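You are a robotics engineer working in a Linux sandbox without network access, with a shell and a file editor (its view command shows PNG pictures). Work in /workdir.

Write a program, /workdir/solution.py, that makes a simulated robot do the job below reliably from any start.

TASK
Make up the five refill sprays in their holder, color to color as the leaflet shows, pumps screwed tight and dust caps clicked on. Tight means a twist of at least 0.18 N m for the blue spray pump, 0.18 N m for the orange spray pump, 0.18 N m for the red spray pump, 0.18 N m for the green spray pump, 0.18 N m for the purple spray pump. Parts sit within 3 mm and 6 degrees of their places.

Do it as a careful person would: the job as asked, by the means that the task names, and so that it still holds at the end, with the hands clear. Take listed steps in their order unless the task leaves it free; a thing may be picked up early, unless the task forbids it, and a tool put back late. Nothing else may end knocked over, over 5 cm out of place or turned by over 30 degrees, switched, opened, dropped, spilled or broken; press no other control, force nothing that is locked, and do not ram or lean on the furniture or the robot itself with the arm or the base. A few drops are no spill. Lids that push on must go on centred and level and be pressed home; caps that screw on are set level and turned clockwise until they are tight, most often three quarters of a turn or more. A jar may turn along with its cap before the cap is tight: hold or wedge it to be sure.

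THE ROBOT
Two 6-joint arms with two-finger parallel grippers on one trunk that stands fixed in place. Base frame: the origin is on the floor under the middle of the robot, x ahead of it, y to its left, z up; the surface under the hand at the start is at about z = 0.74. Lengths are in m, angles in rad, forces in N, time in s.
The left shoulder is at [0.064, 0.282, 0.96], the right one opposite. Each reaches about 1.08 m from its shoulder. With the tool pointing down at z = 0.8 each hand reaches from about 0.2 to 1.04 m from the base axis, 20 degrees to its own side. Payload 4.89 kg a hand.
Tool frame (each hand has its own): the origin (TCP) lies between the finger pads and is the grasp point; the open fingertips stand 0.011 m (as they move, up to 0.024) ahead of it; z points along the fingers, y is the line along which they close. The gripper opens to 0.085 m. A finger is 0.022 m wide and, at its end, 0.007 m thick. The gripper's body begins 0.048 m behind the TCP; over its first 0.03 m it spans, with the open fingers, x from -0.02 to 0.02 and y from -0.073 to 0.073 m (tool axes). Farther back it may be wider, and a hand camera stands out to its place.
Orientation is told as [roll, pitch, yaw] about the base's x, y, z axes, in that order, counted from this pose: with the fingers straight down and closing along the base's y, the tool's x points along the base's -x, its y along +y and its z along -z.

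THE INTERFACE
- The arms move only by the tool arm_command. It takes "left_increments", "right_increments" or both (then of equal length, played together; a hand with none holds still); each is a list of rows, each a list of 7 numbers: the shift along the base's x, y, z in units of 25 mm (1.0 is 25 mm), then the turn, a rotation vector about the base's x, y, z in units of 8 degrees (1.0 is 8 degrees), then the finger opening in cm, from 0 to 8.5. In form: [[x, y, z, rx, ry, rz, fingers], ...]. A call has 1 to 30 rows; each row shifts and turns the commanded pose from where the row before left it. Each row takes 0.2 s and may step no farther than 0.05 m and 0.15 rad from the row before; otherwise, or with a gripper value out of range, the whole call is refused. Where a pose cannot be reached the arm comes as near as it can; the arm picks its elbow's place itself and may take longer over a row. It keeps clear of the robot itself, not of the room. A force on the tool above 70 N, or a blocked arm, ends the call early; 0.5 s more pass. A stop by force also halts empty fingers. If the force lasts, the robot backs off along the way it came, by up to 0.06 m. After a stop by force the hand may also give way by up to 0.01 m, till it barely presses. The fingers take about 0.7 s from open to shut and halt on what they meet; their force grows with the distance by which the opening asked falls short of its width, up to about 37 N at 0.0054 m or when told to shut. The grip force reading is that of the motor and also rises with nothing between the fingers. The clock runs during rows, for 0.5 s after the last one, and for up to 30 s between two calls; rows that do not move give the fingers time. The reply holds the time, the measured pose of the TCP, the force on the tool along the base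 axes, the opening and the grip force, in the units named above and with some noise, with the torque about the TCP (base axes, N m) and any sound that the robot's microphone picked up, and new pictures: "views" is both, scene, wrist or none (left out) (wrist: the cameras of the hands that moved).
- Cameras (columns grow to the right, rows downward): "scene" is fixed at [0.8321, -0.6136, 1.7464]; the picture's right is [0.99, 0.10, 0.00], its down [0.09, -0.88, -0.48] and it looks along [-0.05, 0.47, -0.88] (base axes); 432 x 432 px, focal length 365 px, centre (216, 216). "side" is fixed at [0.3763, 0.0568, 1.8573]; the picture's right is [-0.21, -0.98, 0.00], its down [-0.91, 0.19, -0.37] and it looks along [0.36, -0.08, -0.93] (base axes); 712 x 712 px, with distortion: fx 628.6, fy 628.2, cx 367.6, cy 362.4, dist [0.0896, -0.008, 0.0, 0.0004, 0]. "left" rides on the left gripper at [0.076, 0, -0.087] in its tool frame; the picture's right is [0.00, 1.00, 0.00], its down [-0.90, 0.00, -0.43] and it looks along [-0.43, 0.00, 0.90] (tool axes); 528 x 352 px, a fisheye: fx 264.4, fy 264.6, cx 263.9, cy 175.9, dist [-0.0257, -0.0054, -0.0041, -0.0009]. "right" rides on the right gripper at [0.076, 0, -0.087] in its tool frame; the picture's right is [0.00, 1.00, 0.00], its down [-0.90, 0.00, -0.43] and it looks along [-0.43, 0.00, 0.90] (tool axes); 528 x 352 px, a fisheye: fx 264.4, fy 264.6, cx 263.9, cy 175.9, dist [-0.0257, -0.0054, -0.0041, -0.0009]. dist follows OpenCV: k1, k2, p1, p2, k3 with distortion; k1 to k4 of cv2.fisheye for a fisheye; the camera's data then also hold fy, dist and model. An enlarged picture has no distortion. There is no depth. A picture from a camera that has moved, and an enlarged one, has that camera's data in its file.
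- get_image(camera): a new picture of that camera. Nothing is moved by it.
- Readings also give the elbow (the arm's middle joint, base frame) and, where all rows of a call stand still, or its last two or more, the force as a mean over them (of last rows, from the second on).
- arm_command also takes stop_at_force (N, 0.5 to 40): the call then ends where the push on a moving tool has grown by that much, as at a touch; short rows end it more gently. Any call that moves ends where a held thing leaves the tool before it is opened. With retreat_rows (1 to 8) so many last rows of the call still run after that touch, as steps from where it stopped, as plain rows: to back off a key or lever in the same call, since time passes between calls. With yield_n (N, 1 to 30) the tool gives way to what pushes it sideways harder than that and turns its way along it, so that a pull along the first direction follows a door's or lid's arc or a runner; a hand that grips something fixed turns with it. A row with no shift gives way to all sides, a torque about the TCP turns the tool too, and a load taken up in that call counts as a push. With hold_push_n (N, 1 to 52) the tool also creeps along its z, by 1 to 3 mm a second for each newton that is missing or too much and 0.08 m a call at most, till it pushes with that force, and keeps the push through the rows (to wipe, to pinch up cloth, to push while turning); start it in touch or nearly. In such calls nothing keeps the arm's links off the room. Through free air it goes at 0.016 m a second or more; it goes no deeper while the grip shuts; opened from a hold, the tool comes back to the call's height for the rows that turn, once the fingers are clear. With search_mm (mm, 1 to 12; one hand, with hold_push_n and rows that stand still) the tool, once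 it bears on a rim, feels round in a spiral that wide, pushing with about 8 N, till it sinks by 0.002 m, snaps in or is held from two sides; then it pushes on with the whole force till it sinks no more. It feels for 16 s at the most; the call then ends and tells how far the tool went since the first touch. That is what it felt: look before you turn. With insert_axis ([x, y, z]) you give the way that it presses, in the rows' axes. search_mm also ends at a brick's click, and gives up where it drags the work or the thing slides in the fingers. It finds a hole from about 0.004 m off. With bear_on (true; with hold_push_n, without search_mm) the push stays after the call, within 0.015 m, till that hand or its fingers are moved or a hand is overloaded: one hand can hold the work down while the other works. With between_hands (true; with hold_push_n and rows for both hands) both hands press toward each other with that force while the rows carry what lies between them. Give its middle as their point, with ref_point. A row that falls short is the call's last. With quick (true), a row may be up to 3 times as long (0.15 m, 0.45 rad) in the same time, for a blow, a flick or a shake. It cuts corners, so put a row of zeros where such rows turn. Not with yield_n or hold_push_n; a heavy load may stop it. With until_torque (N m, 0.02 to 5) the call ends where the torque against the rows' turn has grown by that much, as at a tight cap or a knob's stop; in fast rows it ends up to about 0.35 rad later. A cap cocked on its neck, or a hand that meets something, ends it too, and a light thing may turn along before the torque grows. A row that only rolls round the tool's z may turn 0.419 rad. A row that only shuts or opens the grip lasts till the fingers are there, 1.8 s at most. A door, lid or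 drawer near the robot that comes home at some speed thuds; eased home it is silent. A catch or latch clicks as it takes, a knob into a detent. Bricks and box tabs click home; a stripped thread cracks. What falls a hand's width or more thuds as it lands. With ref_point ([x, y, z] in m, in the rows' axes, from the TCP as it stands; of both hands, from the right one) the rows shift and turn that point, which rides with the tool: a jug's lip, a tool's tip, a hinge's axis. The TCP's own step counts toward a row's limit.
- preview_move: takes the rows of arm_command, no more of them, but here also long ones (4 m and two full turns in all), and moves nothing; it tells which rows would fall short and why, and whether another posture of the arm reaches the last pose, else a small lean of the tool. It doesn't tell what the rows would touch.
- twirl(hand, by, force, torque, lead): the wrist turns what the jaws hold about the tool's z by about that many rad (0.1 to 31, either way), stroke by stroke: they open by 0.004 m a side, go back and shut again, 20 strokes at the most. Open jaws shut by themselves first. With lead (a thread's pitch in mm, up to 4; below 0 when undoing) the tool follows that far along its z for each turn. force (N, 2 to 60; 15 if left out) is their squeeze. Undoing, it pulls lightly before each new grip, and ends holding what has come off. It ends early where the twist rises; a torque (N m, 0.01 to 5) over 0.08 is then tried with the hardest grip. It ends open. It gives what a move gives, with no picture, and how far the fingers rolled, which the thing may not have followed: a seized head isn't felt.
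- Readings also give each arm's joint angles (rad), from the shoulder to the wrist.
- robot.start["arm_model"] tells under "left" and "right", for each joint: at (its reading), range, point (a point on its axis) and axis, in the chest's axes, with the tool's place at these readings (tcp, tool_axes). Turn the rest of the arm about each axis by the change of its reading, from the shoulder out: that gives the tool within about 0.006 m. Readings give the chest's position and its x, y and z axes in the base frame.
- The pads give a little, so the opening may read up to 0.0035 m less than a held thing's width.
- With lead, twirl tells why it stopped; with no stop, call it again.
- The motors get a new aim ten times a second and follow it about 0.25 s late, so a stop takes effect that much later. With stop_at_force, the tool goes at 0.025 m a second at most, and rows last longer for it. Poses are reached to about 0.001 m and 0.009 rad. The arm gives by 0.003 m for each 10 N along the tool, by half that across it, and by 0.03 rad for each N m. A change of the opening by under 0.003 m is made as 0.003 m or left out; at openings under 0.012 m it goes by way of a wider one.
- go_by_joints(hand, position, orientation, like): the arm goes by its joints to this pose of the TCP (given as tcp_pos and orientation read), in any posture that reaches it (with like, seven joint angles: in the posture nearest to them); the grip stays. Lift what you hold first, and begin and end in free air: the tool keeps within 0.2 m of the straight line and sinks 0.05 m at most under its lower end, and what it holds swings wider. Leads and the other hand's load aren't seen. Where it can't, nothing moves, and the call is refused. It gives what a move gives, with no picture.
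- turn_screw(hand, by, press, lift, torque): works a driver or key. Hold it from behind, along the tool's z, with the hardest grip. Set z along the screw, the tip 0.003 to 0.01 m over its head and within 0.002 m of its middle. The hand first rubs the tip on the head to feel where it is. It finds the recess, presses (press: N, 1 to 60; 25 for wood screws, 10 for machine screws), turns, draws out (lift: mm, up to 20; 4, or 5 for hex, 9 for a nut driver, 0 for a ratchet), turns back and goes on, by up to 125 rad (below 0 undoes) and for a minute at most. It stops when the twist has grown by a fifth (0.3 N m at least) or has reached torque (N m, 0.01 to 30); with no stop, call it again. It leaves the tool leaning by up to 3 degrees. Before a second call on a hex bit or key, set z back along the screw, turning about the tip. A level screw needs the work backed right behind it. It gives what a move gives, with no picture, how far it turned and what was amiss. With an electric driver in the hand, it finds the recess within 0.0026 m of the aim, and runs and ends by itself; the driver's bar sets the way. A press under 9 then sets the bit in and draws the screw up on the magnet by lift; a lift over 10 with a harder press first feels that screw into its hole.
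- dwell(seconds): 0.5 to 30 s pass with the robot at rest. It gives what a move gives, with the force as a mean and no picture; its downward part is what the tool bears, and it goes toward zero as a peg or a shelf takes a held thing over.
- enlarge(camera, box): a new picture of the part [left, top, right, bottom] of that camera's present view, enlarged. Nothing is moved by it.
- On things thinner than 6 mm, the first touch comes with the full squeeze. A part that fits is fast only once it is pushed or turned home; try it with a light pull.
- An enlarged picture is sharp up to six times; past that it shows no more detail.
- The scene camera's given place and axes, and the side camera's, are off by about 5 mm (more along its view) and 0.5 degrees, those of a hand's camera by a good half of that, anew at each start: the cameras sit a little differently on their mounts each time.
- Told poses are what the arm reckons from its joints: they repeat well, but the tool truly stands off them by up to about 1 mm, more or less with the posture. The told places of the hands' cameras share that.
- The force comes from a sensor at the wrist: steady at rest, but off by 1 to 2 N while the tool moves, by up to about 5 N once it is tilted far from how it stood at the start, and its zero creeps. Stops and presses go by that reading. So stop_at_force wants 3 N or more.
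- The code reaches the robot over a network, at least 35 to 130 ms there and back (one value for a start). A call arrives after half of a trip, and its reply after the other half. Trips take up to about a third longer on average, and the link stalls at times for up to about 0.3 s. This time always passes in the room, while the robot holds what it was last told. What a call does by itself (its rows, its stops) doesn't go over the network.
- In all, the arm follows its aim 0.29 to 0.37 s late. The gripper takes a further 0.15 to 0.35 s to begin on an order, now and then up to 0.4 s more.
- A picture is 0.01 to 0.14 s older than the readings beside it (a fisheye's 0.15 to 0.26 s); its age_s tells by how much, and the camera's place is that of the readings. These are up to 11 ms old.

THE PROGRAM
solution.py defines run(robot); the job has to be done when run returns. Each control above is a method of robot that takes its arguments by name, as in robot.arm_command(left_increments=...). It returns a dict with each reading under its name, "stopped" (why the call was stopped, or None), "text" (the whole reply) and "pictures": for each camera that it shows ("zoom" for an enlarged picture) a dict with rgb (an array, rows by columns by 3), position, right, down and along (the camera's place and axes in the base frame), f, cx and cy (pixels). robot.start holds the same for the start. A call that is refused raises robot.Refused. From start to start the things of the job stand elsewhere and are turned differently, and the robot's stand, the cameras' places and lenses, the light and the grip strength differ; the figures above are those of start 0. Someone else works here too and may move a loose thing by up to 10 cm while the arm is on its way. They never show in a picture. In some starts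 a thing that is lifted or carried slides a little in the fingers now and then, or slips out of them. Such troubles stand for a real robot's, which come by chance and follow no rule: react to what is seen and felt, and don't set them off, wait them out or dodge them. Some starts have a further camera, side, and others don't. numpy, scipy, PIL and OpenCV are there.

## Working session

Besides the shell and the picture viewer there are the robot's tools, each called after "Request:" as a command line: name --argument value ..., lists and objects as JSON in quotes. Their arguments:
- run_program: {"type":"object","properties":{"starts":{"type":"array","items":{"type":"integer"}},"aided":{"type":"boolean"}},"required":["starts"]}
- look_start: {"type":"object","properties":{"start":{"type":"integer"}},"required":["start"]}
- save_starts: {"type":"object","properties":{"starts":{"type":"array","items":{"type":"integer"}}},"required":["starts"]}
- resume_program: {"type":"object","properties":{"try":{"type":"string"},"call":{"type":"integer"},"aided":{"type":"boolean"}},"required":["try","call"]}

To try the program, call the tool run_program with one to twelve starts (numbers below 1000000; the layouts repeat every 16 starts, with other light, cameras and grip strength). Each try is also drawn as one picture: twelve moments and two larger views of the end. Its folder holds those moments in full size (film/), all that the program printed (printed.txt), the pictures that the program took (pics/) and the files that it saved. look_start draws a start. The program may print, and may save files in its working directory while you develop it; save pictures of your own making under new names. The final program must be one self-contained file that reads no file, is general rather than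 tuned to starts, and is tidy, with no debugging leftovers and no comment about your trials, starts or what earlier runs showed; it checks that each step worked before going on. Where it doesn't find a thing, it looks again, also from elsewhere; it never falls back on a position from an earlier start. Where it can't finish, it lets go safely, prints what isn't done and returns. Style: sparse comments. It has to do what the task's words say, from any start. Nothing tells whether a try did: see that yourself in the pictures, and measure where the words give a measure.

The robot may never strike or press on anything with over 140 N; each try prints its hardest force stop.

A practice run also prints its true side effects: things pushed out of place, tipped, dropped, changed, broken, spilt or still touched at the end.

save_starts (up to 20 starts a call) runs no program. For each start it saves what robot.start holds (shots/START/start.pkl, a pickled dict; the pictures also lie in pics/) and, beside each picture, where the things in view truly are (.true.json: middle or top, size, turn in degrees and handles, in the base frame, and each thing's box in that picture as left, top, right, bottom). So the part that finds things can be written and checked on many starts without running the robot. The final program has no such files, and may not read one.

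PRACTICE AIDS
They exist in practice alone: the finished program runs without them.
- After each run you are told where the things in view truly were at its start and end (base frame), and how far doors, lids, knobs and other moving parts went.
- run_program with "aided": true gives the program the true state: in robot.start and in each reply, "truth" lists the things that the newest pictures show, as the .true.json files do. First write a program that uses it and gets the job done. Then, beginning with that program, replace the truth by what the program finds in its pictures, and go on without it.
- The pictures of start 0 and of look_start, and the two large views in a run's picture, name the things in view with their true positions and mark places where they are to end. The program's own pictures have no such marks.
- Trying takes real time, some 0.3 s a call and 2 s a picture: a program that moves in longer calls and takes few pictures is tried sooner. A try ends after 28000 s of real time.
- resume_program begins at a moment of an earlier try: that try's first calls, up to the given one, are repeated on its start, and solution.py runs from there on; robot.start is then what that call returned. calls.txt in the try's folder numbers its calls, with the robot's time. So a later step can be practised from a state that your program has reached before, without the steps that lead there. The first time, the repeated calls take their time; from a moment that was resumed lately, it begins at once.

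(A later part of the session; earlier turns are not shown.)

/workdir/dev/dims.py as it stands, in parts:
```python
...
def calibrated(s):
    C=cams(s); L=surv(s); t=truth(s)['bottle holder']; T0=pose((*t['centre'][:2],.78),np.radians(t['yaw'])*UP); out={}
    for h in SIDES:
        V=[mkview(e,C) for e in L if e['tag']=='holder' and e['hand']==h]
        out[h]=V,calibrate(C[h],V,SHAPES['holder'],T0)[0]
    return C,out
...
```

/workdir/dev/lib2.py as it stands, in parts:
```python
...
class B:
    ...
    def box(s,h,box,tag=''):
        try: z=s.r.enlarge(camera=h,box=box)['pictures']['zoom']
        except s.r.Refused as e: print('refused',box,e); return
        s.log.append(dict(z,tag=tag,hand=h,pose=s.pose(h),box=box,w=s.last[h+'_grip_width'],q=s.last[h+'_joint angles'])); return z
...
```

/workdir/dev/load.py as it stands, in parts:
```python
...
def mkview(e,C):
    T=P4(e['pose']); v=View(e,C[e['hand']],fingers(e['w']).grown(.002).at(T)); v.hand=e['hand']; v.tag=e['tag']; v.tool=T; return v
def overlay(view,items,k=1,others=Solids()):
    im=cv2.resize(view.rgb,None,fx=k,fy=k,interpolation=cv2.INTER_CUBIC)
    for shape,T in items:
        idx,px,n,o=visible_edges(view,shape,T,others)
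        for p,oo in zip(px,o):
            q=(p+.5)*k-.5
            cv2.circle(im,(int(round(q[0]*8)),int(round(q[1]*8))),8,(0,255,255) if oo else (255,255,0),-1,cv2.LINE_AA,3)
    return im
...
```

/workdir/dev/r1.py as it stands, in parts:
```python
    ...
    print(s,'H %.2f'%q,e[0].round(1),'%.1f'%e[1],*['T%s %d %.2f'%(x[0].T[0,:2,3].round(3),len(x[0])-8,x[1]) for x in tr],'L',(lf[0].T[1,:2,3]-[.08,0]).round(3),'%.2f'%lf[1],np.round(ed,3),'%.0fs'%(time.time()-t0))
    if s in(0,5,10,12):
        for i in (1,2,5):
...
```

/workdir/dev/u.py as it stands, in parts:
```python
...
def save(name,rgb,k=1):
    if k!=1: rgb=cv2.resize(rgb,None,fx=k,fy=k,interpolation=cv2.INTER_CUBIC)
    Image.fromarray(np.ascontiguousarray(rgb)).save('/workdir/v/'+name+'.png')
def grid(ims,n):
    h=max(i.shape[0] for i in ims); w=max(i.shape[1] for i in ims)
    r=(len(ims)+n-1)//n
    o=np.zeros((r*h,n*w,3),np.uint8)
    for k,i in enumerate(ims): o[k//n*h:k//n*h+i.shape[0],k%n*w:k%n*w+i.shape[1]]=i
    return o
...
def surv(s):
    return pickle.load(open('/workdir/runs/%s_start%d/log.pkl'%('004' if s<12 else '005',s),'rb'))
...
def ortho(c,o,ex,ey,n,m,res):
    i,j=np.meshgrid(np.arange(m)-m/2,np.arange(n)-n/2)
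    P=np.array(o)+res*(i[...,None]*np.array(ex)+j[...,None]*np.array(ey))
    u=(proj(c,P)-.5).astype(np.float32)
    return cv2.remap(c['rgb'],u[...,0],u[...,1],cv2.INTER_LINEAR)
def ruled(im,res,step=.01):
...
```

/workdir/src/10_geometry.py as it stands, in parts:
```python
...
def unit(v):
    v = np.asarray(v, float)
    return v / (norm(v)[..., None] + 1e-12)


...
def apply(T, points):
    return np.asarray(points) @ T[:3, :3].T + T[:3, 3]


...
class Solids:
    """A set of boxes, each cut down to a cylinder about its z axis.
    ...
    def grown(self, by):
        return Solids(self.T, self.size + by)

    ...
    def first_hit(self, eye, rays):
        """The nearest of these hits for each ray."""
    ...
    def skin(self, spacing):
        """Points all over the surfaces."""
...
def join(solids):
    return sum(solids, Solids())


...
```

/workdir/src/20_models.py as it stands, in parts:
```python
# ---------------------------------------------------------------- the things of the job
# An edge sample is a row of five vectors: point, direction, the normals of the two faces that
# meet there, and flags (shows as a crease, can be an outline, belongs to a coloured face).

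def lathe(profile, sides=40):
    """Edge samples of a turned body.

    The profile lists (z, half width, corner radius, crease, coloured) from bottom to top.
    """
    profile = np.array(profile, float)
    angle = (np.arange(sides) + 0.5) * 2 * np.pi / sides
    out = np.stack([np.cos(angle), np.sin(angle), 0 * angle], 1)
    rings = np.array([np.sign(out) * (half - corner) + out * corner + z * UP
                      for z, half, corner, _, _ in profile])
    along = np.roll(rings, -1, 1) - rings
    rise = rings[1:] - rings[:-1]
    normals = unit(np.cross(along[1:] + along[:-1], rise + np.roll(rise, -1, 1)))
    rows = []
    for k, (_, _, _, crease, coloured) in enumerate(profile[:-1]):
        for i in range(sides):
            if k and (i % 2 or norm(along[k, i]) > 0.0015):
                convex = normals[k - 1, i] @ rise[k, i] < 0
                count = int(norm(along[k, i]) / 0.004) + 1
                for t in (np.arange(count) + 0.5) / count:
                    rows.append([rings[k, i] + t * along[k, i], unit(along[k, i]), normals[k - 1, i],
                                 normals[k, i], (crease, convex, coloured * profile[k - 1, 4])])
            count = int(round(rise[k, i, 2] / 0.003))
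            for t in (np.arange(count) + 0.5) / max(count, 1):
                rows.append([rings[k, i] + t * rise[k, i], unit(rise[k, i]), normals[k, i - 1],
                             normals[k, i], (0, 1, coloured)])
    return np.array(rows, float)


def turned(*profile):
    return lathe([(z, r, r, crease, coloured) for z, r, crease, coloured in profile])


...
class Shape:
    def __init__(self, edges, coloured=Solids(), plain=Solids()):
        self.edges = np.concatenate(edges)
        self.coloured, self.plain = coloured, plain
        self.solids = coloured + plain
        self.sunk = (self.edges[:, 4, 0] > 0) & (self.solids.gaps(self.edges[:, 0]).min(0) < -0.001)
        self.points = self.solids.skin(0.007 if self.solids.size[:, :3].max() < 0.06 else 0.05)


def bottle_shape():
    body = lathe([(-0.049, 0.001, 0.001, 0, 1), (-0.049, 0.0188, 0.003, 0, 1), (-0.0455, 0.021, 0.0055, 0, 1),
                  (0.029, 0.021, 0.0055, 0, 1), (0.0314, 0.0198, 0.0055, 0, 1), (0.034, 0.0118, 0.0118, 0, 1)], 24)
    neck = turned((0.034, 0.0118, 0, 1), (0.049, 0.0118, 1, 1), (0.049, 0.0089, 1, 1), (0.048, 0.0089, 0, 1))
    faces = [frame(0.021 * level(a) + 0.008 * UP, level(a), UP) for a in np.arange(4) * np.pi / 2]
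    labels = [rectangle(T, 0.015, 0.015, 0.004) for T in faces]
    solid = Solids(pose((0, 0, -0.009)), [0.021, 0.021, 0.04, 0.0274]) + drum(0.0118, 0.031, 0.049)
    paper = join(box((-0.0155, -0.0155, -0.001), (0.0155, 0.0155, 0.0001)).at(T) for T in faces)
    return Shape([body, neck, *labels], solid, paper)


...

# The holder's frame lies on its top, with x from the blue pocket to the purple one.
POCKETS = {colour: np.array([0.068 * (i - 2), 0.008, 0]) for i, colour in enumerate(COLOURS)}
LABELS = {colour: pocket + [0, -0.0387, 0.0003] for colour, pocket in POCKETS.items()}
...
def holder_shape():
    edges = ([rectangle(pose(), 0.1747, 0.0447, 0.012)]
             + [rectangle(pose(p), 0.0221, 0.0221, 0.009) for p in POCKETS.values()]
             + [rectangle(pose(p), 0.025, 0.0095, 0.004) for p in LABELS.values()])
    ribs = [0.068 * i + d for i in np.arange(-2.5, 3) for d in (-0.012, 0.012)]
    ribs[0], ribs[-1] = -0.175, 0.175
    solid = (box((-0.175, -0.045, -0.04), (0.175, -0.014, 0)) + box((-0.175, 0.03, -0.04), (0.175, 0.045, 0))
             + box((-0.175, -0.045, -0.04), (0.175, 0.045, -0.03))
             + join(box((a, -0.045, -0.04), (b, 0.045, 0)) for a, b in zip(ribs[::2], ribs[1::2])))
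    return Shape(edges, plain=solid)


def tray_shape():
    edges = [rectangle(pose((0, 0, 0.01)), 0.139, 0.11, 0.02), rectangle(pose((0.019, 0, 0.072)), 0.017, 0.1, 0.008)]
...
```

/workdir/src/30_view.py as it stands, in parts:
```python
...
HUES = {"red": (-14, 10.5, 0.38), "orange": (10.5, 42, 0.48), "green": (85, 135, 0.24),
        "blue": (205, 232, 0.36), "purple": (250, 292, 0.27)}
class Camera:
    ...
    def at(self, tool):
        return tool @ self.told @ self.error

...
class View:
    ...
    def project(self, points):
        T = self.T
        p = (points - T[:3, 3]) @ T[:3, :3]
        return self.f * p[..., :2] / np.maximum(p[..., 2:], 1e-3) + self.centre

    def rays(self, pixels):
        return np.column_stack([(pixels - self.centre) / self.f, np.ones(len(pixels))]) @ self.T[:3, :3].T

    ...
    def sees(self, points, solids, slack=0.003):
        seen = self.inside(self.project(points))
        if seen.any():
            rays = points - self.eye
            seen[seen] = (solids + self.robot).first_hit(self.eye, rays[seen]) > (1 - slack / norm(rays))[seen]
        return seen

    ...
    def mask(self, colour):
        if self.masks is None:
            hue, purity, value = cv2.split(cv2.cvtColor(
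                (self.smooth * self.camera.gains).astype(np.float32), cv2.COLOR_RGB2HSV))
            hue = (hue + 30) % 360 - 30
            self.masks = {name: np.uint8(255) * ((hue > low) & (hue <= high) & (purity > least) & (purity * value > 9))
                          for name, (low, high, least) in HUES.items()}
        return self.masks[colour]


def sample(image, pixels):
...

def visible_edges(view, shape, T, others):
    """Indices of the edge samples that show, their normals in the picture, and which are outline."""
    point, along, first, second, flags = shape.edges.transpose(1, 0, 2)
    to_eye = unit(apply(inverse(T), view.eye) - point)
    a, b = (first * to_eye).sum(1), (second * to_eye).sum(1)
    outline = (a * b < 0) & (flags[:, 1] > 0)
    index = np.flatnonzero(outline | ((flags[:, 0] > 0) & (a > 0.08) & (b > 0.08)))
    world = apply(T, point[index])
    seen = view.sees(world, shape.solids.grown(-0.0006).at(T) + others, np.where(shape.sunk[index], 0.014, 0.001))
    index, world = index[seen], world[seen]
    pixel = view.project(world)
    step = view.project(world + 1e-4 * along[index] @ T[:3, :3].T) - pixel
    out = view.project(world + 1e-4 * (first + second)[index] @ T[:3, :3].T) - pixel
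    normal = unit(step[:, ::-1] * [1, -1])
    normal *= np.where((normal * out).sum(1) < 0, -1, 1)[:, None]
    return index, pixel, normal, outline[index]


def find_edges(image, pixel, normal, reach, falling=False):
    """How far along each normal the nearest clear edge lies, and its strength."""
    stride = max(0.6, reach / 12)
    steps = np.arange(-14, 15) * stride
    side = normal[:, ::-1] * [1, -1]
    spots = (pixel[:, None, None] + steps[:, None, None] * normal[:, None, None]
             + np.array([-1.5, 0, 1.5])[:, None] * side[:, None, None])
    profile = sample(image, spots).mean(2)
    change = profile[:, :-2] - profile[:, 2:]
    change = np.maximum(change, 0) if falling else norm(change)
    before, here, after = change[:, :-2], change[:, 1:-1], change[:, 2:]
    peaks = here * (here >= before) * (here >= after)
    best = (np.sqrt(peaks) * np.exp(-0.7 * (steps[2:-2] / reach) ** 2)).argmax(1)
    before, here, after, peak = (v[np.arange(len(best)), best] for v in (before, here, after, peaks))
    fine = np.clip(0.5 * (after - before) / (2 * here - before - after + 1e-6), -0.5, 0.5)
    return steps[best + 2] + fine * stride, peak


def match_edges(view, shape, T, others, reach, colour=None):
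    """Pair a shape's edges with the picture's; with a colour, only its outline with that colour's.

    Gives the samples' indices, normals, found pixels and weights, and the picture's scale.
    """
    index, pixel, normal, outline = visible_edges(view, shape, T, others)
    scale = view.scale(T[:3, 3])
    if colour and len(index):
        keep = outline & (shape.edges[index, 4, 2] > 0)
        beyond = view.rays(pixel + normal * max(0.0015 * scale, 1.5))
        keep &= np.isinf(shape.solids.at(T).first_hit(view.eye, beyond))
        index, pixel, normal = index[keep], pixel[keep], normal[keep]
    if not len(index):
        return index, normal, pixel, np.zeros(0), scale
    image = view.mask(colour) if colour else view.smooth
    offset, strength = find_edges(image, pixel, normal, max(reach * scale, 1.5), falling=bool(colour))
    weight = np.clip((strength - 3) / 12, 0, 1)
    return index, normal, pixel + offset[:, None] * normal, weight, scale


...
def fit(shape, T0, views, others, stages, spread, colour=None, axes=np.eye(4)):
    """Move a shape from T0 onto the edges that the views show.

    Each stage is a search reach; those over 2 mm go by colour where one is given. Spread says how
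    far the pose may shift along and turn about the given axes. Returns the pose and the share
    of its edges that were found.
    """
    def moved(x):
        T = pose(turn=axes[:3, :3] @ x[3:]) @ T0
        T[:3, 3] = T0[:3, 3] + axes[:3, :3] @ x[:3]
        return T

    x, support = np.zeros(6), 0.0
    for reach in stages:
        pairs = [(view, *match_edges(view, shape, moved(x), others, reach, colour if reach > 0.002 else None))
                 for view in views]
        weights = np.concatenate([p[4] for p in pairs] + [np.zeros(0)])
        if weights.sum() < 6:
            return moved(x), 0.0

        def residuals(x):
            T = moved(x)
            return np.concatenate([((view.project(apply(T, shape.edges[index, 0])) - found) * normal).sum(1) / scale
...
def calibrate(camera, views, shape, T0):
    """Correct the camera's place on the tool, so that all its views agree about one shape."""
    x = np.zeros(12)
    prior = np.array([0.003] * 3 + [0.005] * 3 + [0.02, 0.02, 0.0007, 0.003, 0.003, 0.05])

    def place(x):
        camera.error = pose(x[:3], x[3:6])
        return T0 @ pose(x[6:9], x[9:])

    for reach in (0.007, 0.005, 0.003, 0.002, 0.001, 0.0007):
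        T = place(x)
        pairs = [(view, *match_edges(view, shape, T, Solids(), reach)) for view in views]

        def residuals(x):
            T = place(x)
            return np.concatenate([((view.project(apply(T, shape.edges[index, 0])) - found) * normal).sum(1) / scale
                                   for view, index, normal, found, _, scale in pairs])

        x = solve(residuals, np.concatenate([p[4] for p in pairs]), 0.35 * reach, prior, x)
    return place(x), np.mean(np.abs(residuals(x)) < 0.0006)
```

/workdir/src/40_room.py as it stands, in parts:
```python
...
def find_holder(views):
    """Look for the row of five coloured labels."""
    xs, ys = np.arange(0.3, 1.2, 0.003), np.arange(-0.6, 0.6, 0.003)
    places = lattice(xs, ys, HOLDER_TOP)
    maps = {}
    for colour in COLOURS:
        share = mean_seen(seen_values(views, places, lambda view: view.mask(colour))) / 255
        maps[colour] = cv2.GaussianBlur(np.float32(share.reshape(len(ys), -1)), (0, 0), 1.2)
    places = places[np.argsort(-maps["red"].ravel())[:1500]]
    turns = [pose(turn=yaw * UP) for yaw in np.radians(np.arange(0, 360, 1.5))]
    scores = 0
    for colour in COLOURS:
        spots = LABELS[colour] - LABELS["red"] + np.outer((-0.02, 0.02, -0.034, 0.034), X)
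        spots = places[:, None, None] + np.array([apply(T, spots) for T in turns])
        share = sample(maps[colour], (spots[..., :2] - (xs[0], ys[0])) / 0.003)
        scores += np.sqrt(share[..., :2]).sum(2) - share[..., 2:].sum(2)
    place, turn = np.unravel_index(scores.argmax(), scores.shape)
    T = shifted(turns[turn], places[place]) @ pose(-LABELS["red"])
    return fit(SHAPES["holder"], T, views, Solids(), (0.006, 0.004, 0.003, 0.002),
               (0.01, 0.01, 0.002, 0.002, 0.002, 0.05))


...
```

View /workdir/v/a.png

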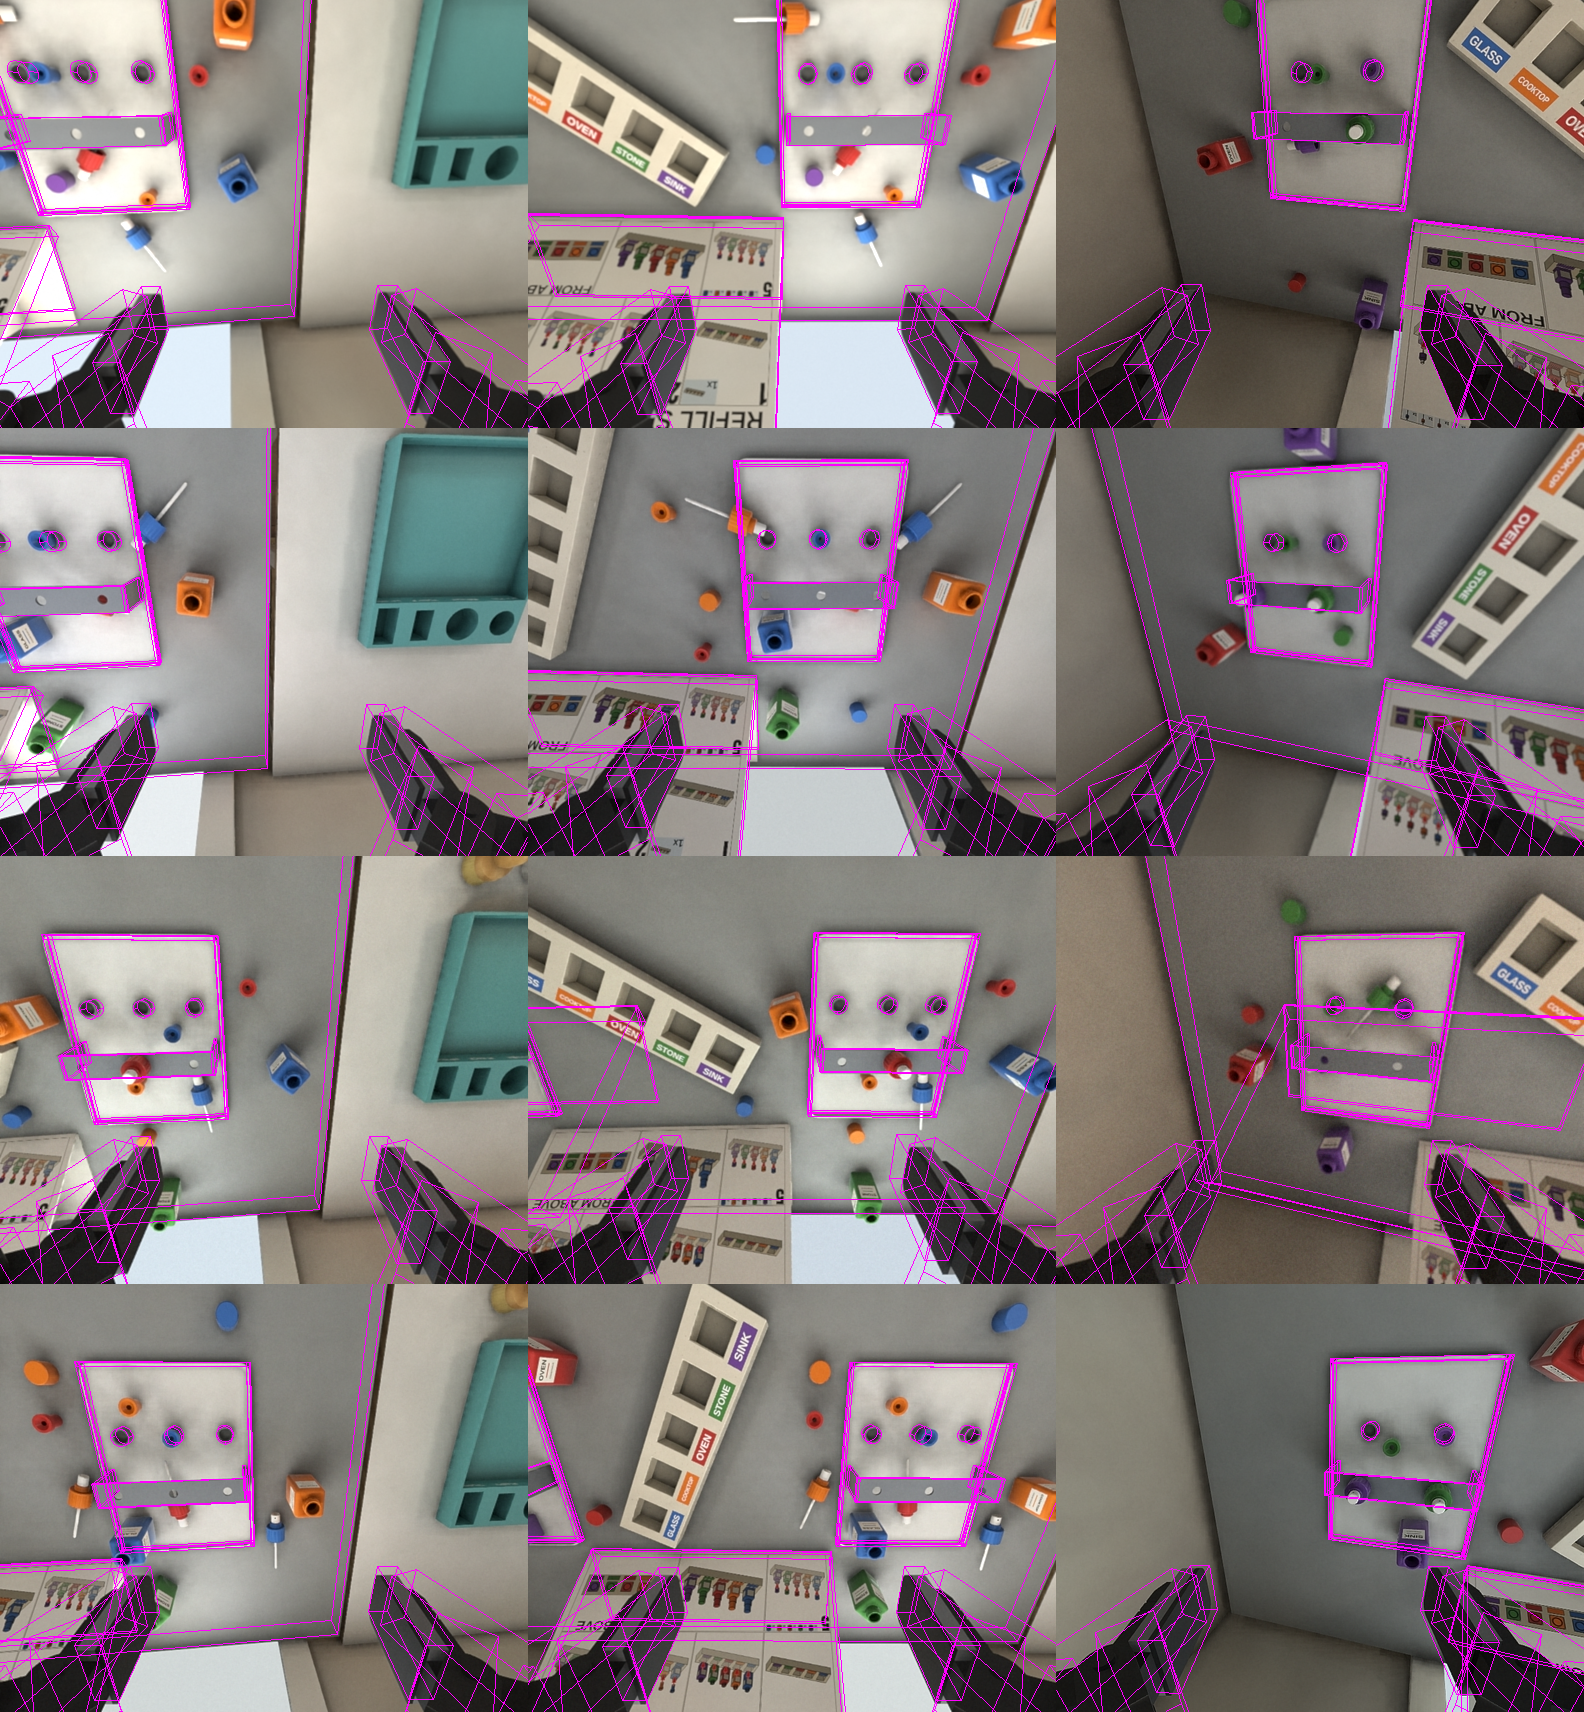

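```bash
cd /workdir/src; python - <<'E'
import re
s=open('20_models.py').read()
s=s.replace('''# An edge sample is a row of five vectors: point, direction, the normals of the two faces that
# meet there, and flags (shows as a crease, can be an outline, belongs to a coloured face).''','''# An edge sample is a row of five vectors: its point, its direction, the normals of the two faces
# that meet there, and the flags (shows as a crease, can be an outline, unused).''')
s=s.replace("(z, half width, corner radius, crease, coloured)","(z, half width, corner radius, crease)")
s=s.replace("for z, half, corner, _, _ in profile","for z, half, corner, _ in profile")
s=s.replace("for k, (_, _, _, crease, coloured) in enumerate(profile[:-1]):","for k, crease in enumerate(profile[:-1, 3]):")
s=s.replace("(crease, convex, coloured * profile[k - 1, 4])","(crease, convex, 0)").replace("(0, 1, coloured)","(0, 1, 0)")
s=s.replace("[(z, r, r, crease, coloured) for z, r, crease, coloured in profile]","[(z, r, r, crease) for z, r, crease in profile]")
i=s.index('def bottle_shape'); j=s.index("# The holder's frame")
s=s[:i]+re.sub(r", ([01]), [01]\)",r", \1)",s[i:j])+s[j:]
s=s.replace("""    return Shape(edges, plain=solid)


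def tray""","""    paint = join(box(p - (0.025, 0.0095, 0.0002), p + (0.025, 0.0095, 0)) for p in LABELS.values())
    return Shape(edges, paint, solid)


def tray""")
s=s.replace("""        self.points = self.solids.skin(0.007 if self.solids.size[:, :3].max() < 0.06 else 0.05)
""","""
    def shows_colour(self, T, eye, rays):
        return self.coloured.at(T).first_hit(eye, rays) < self.plain.at(T).first_hit(eye, rays)
""")
open('20_models.py','w').write(s)
s=open('30_view.py').read()
i=s.index('def visible_edges'); j=s.index('def find_edges')
s=s[:i]+'''def visible_edges(view, shape, T, others):
    """Indices of the edge samples that show, with their pixels and their normals in the picture."""
    point, along, first, second, flags = shape.edges.transpose(1, 0, 2)
    to_eye = unit(apply(inverse(T), view.eye) - point)
    a, b = (first * to_eye).sum(1), (second * to_eye).sum(1)
    index = np.flatnonzero(((flags[:, 1] > 0) & (a * b < 0)) | ((flags[:, 0] > 0) & (a > 0.08) & (b > 0.08)))
    world = apply(T, point[index])
    seen = view.sees(world, shape.solids.grown(-0.0006).at(T) + others, np.where(shape.sunk[index], 0.012, 0.001))
    index, world = index[seen], world[seen]
    pixel = view.project(world)
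    step = view.project(world + 1e-4 * along[index] @ T[:3, :3].T) - pixel
    return index, pixel, unit(step[:, ::-1] * [1, -1])


'''+s[j:]
s=s.replace("index, pixel, normal, outline = visible_edges","index, pixel, normal = visible_edges")
s=s.replace('''        keep = outline & (shape.edges[index, 4, 2] > 0)
        beyond = view.rays(pixel + normal * max(0.0015 * scale, 1.5))
        keep &= np.isinf(shape.solids.at(T).first_hit(view.eye, beyond))
        index, pixel, normal = index[keep], pixel[keep], normal[keep]
''','''        behind, ahead = (shape.shows_colour(T, view.eye, view.rays(pixel + side * 0.0012 * scale * normal))
                         for side in (-1, 1))
        normal[ahead] *= -1
        index, pixel, normal = (v[behind != ahead] for v in (index, pixel, normal))
''')
s=s.replace("with a colour, only its outline with that colour's","with a colour, only the borders of that colour")
s=s.replace('''                          for name, (low, high, least) in HUES.items()}
''','''                          for name, (low, high, least) in HUES.items()}
            self.masks["any"] = cv2.morphologyEx(np.max(list(self.masks.values()), 0), cv2.MORPH_CLOSE,
                                                 np.ones((1 + 2 * int(self.f / 130),) * 2))
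''')
s=s.replace('''    for reach in (0.007, 0.005, 0.003, 0.002, 0.001, 0.0007):
        T = place(x)
        pairs = [(view, *match_edges(view, shape, T, Solids(), reach)) for view in views]
''','''    for reach in (0.014, 0.01, 0.006, 0.003, 0.002, 0.001, 0.0007):
        T = place(x)
        pairs = [(view, *match_edges(view, shape, T, Solids(), reach, "any")) for view in views]
''')
s=s.replace("others, reach, colour if reach > 0.002 else None))","others, reach, colour))")
s=s.replace('''    index, pixel, normal = visible_edges(view, shape, T, others)
    scale = view.scale(T[:3, 3])
''','''    index, pixel, normal = visible_edges(view, shape, T, others)
    scale = view.scale(T[:3, 3])
    colour = reach > 0.002 and colour
''')
s=s.replace('"""Pair a shape\'s edges with the picture\'s; with a colour, only the borders of that colour.','"""Pair a shape\'s edges with the picture\'s; a search over 2 mm goes by the colour\'s borders, if given.')
s=s.replace('''    Each stage is a search reach; those over 2 mm go by colour where one is given. Spread says how
    far the pose may shift along and turn about the given axes. Returns the pose and the share
    of its edges that were found.''','''    Each stage is a search reach. Spread says how far the pose may shift along and turn about the
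    given axes. Returns the pose and the share of its edges that were found.''')
open('30_view.py','w').write(s)
s=open('40_room.py').read()
s=s.replace('''(0.006, 0.004, 0.003, 0.002),
               (0.01, 0.01, 0.002, 0.002, 0.002, 0.05))''','''(0.012, 0.008, 0.005, 0.003, 0.002),
               (0.01, 0.01, 0.002, 0.002, 0.002, 0.05), "any")''')
open('40_room.py','w').write(s)
s=open('../dev/load.py').read()
s=s.replace("idx,px,n,o=visible_edges","idx,px,n=visible_edges").replace("for p,oo in zip(px,o):","for p in px:").replace("(0,255,255) if oo else (255,255,0)","(255,255,0)")
open('../dev/load.py','w').write(s)
E
cd ../dev; sed -i 's/if s in(0,5,10,12)/if s in(10,13)/' r1.py; python r1.py
```

```text
0 H 0.79 [ 0.6 -1.3] -0.0 T[0.741 0.29 ] 3 0.64 T[ 0.741 -0.368] 2 0.83 L [ 0.901 -0.031] 0.67 [ 0.298  1.119 -0.72   0.579] 4s
1 H 0.80 [3.6 3.4] 0.1 T[0.741 0.391] 3 0.83 T[ 0.74  -0.269] 2 0.66 L [0.901 0.07 ] 0.60 [ 0.298  1.122 -0.642  0.678] 4s
2 H 0.73 [-0.8 -3.4] -0.0 T[0.792 0.34 ] 3 0.69 T[ 0.789 -0.32 ] 2 0.77 L [0.96  0.016] 0.56 [ 0.349  1.17  -0.69   0.627] 4s
3 H 0.72 [-1.3  3. ] 0.3 T[0.791 0.29 ] 3 0.86 T[ 0.791 -0.37 ] 2 0.81 L [ 0.953 -0.047] 0.82 [ 0.349  1.17  -0.723  0.576] 4s
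4 H 0.76 [-0.7 -2.6] -0.1 T[0.74  0.242] 3 0.66 T[ 0.758 -0.427] 2 0.75 L [ 0.898 -0.09 ] 0.70 [ 0.298  1.119 -0.771  0.528] 4s
5 H 0.75 [ 3.8 -0.1] -0.1 T[0.791 0.238] 3 0.53 T[ 0.794 -0.42 ] 2 0.55 L [ 0.962 -0.074] 0.44 [ 0.349  1.179 -0.78   0.528] 4s
6 H 0.71 [ 1.3 -3.3] 0.5 T[0.79 0.39] 3 0.87 T[ 0.791 -0.269] 2 0.80 L [0.959 0.05 ] 0.76 [ 0.346  1.17  -0.642  0.678] 4s
7 H 0.74 [-2.7 -0.3] -0.0 T[0.741 0.291] 3 0.89 T[ 0.741 -0.37 ] 2 0.78 L [ 0.898 -0.04 ] 0.80 [ 0.298  1.119 -0.72   0.576] 4s
8 H 0.62 [-0.7 -3.4] -1.2 T[0.74 0.44] 3 0.70 T[ 0.742 -0.22 ] 2 0.59 L [0.915 0.102] 0.47 [ 0.295  1.128 -0.588  0.726] 4s
9 H 0.66 [0.9 1.7] 0.4 T[0.792 0.291] 3 0.59 T[ 0.791 -0.369] 2 0.73 L [ 0.955 -0.023] 0.80 [ 0.349  1.17  -0.72   0.579] 4s
10 H 0.92 [1.3 2.2] -0.5 T[0.84 0.34] 3 0.80 T[ 0.84 -0.32] 2 0.79 L [0.846 0.06 ] 0.20 [ 0.397  1.218 -0.672  0.627] 4s
11 H 0.75 [2.4 1.8] 0.5 T[0.791 0.34 ] 3 0.82 T[ 0.79  -0.319] 2 0.83 L [0.954 0.002] 0.76 [ 0.349  1.167 -0.687  0.627] 4s
12 H 0.56 [ 2.2 -2.8] 0.2 T[0.841 0.389] 3 0.84 T[ 0.84 -0.27] 2 0.73 L [0.998 0.059] 0.84 [ 0.397  1.218 -0.642  0.675] 4s
13 H 0.73 [-2.4  5.4] 0.2 T[0.88  0.115] 2 0.30 T[ 0.741 -0.269] 2 0.74 L [0.907 0.053] 0.80 [ 0.301  1.119 -0.642  0.675] 4s
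14 H 0.54 [0.  0.2] 1.5 T[0.796 0.319] 3 0.35 T[ 0.793 -0.371] 2 0.64 L [ 0.967 -0.044] 0.50 [ 0.346  1.179 -0.726  0.579] 4s
15 H 0.68 [0.2 1.5] 0.5 T[0.839 0.391] 3 0.70 T[ 0.84  -0.269] 2 0.79 L [1.009 0.061] 0.61 [ 0.397  1.218 -0.642  0.678] 4s
```

```bash
cd /workdir/dev; cat > r2.py <<'E'
from dims import *
ims=[]
for s,c in ((13,(.74,.39)),(14,(.79,.31)),(4,(.75,-.42)),(10,(1.0,0.2))):
    C,o=calibrated(s); V=[mkview(e,C) for e in surv(s) if e['tag']=='survey']
    for i in ((1,2) if c[1]>0 else (5,6)):
        v=V[i]; cd=dict(position=v.eye,right=v.T[:3,0],down=v.T[:3,1],along=v.T[:3,2],f=v.f,cx=v.centre[0]+.5,cy=v.centre[1]+.5,rgb=v.rgb)
        ims.append(ruled(ortho(cd,[*c,.748],[0,-1,0],[-1,0,0],380,380,.001),.001))
save('a',grid(ims[::2]+ims[1::2],4))
E
python r2.py
```

```text
(no output)
```

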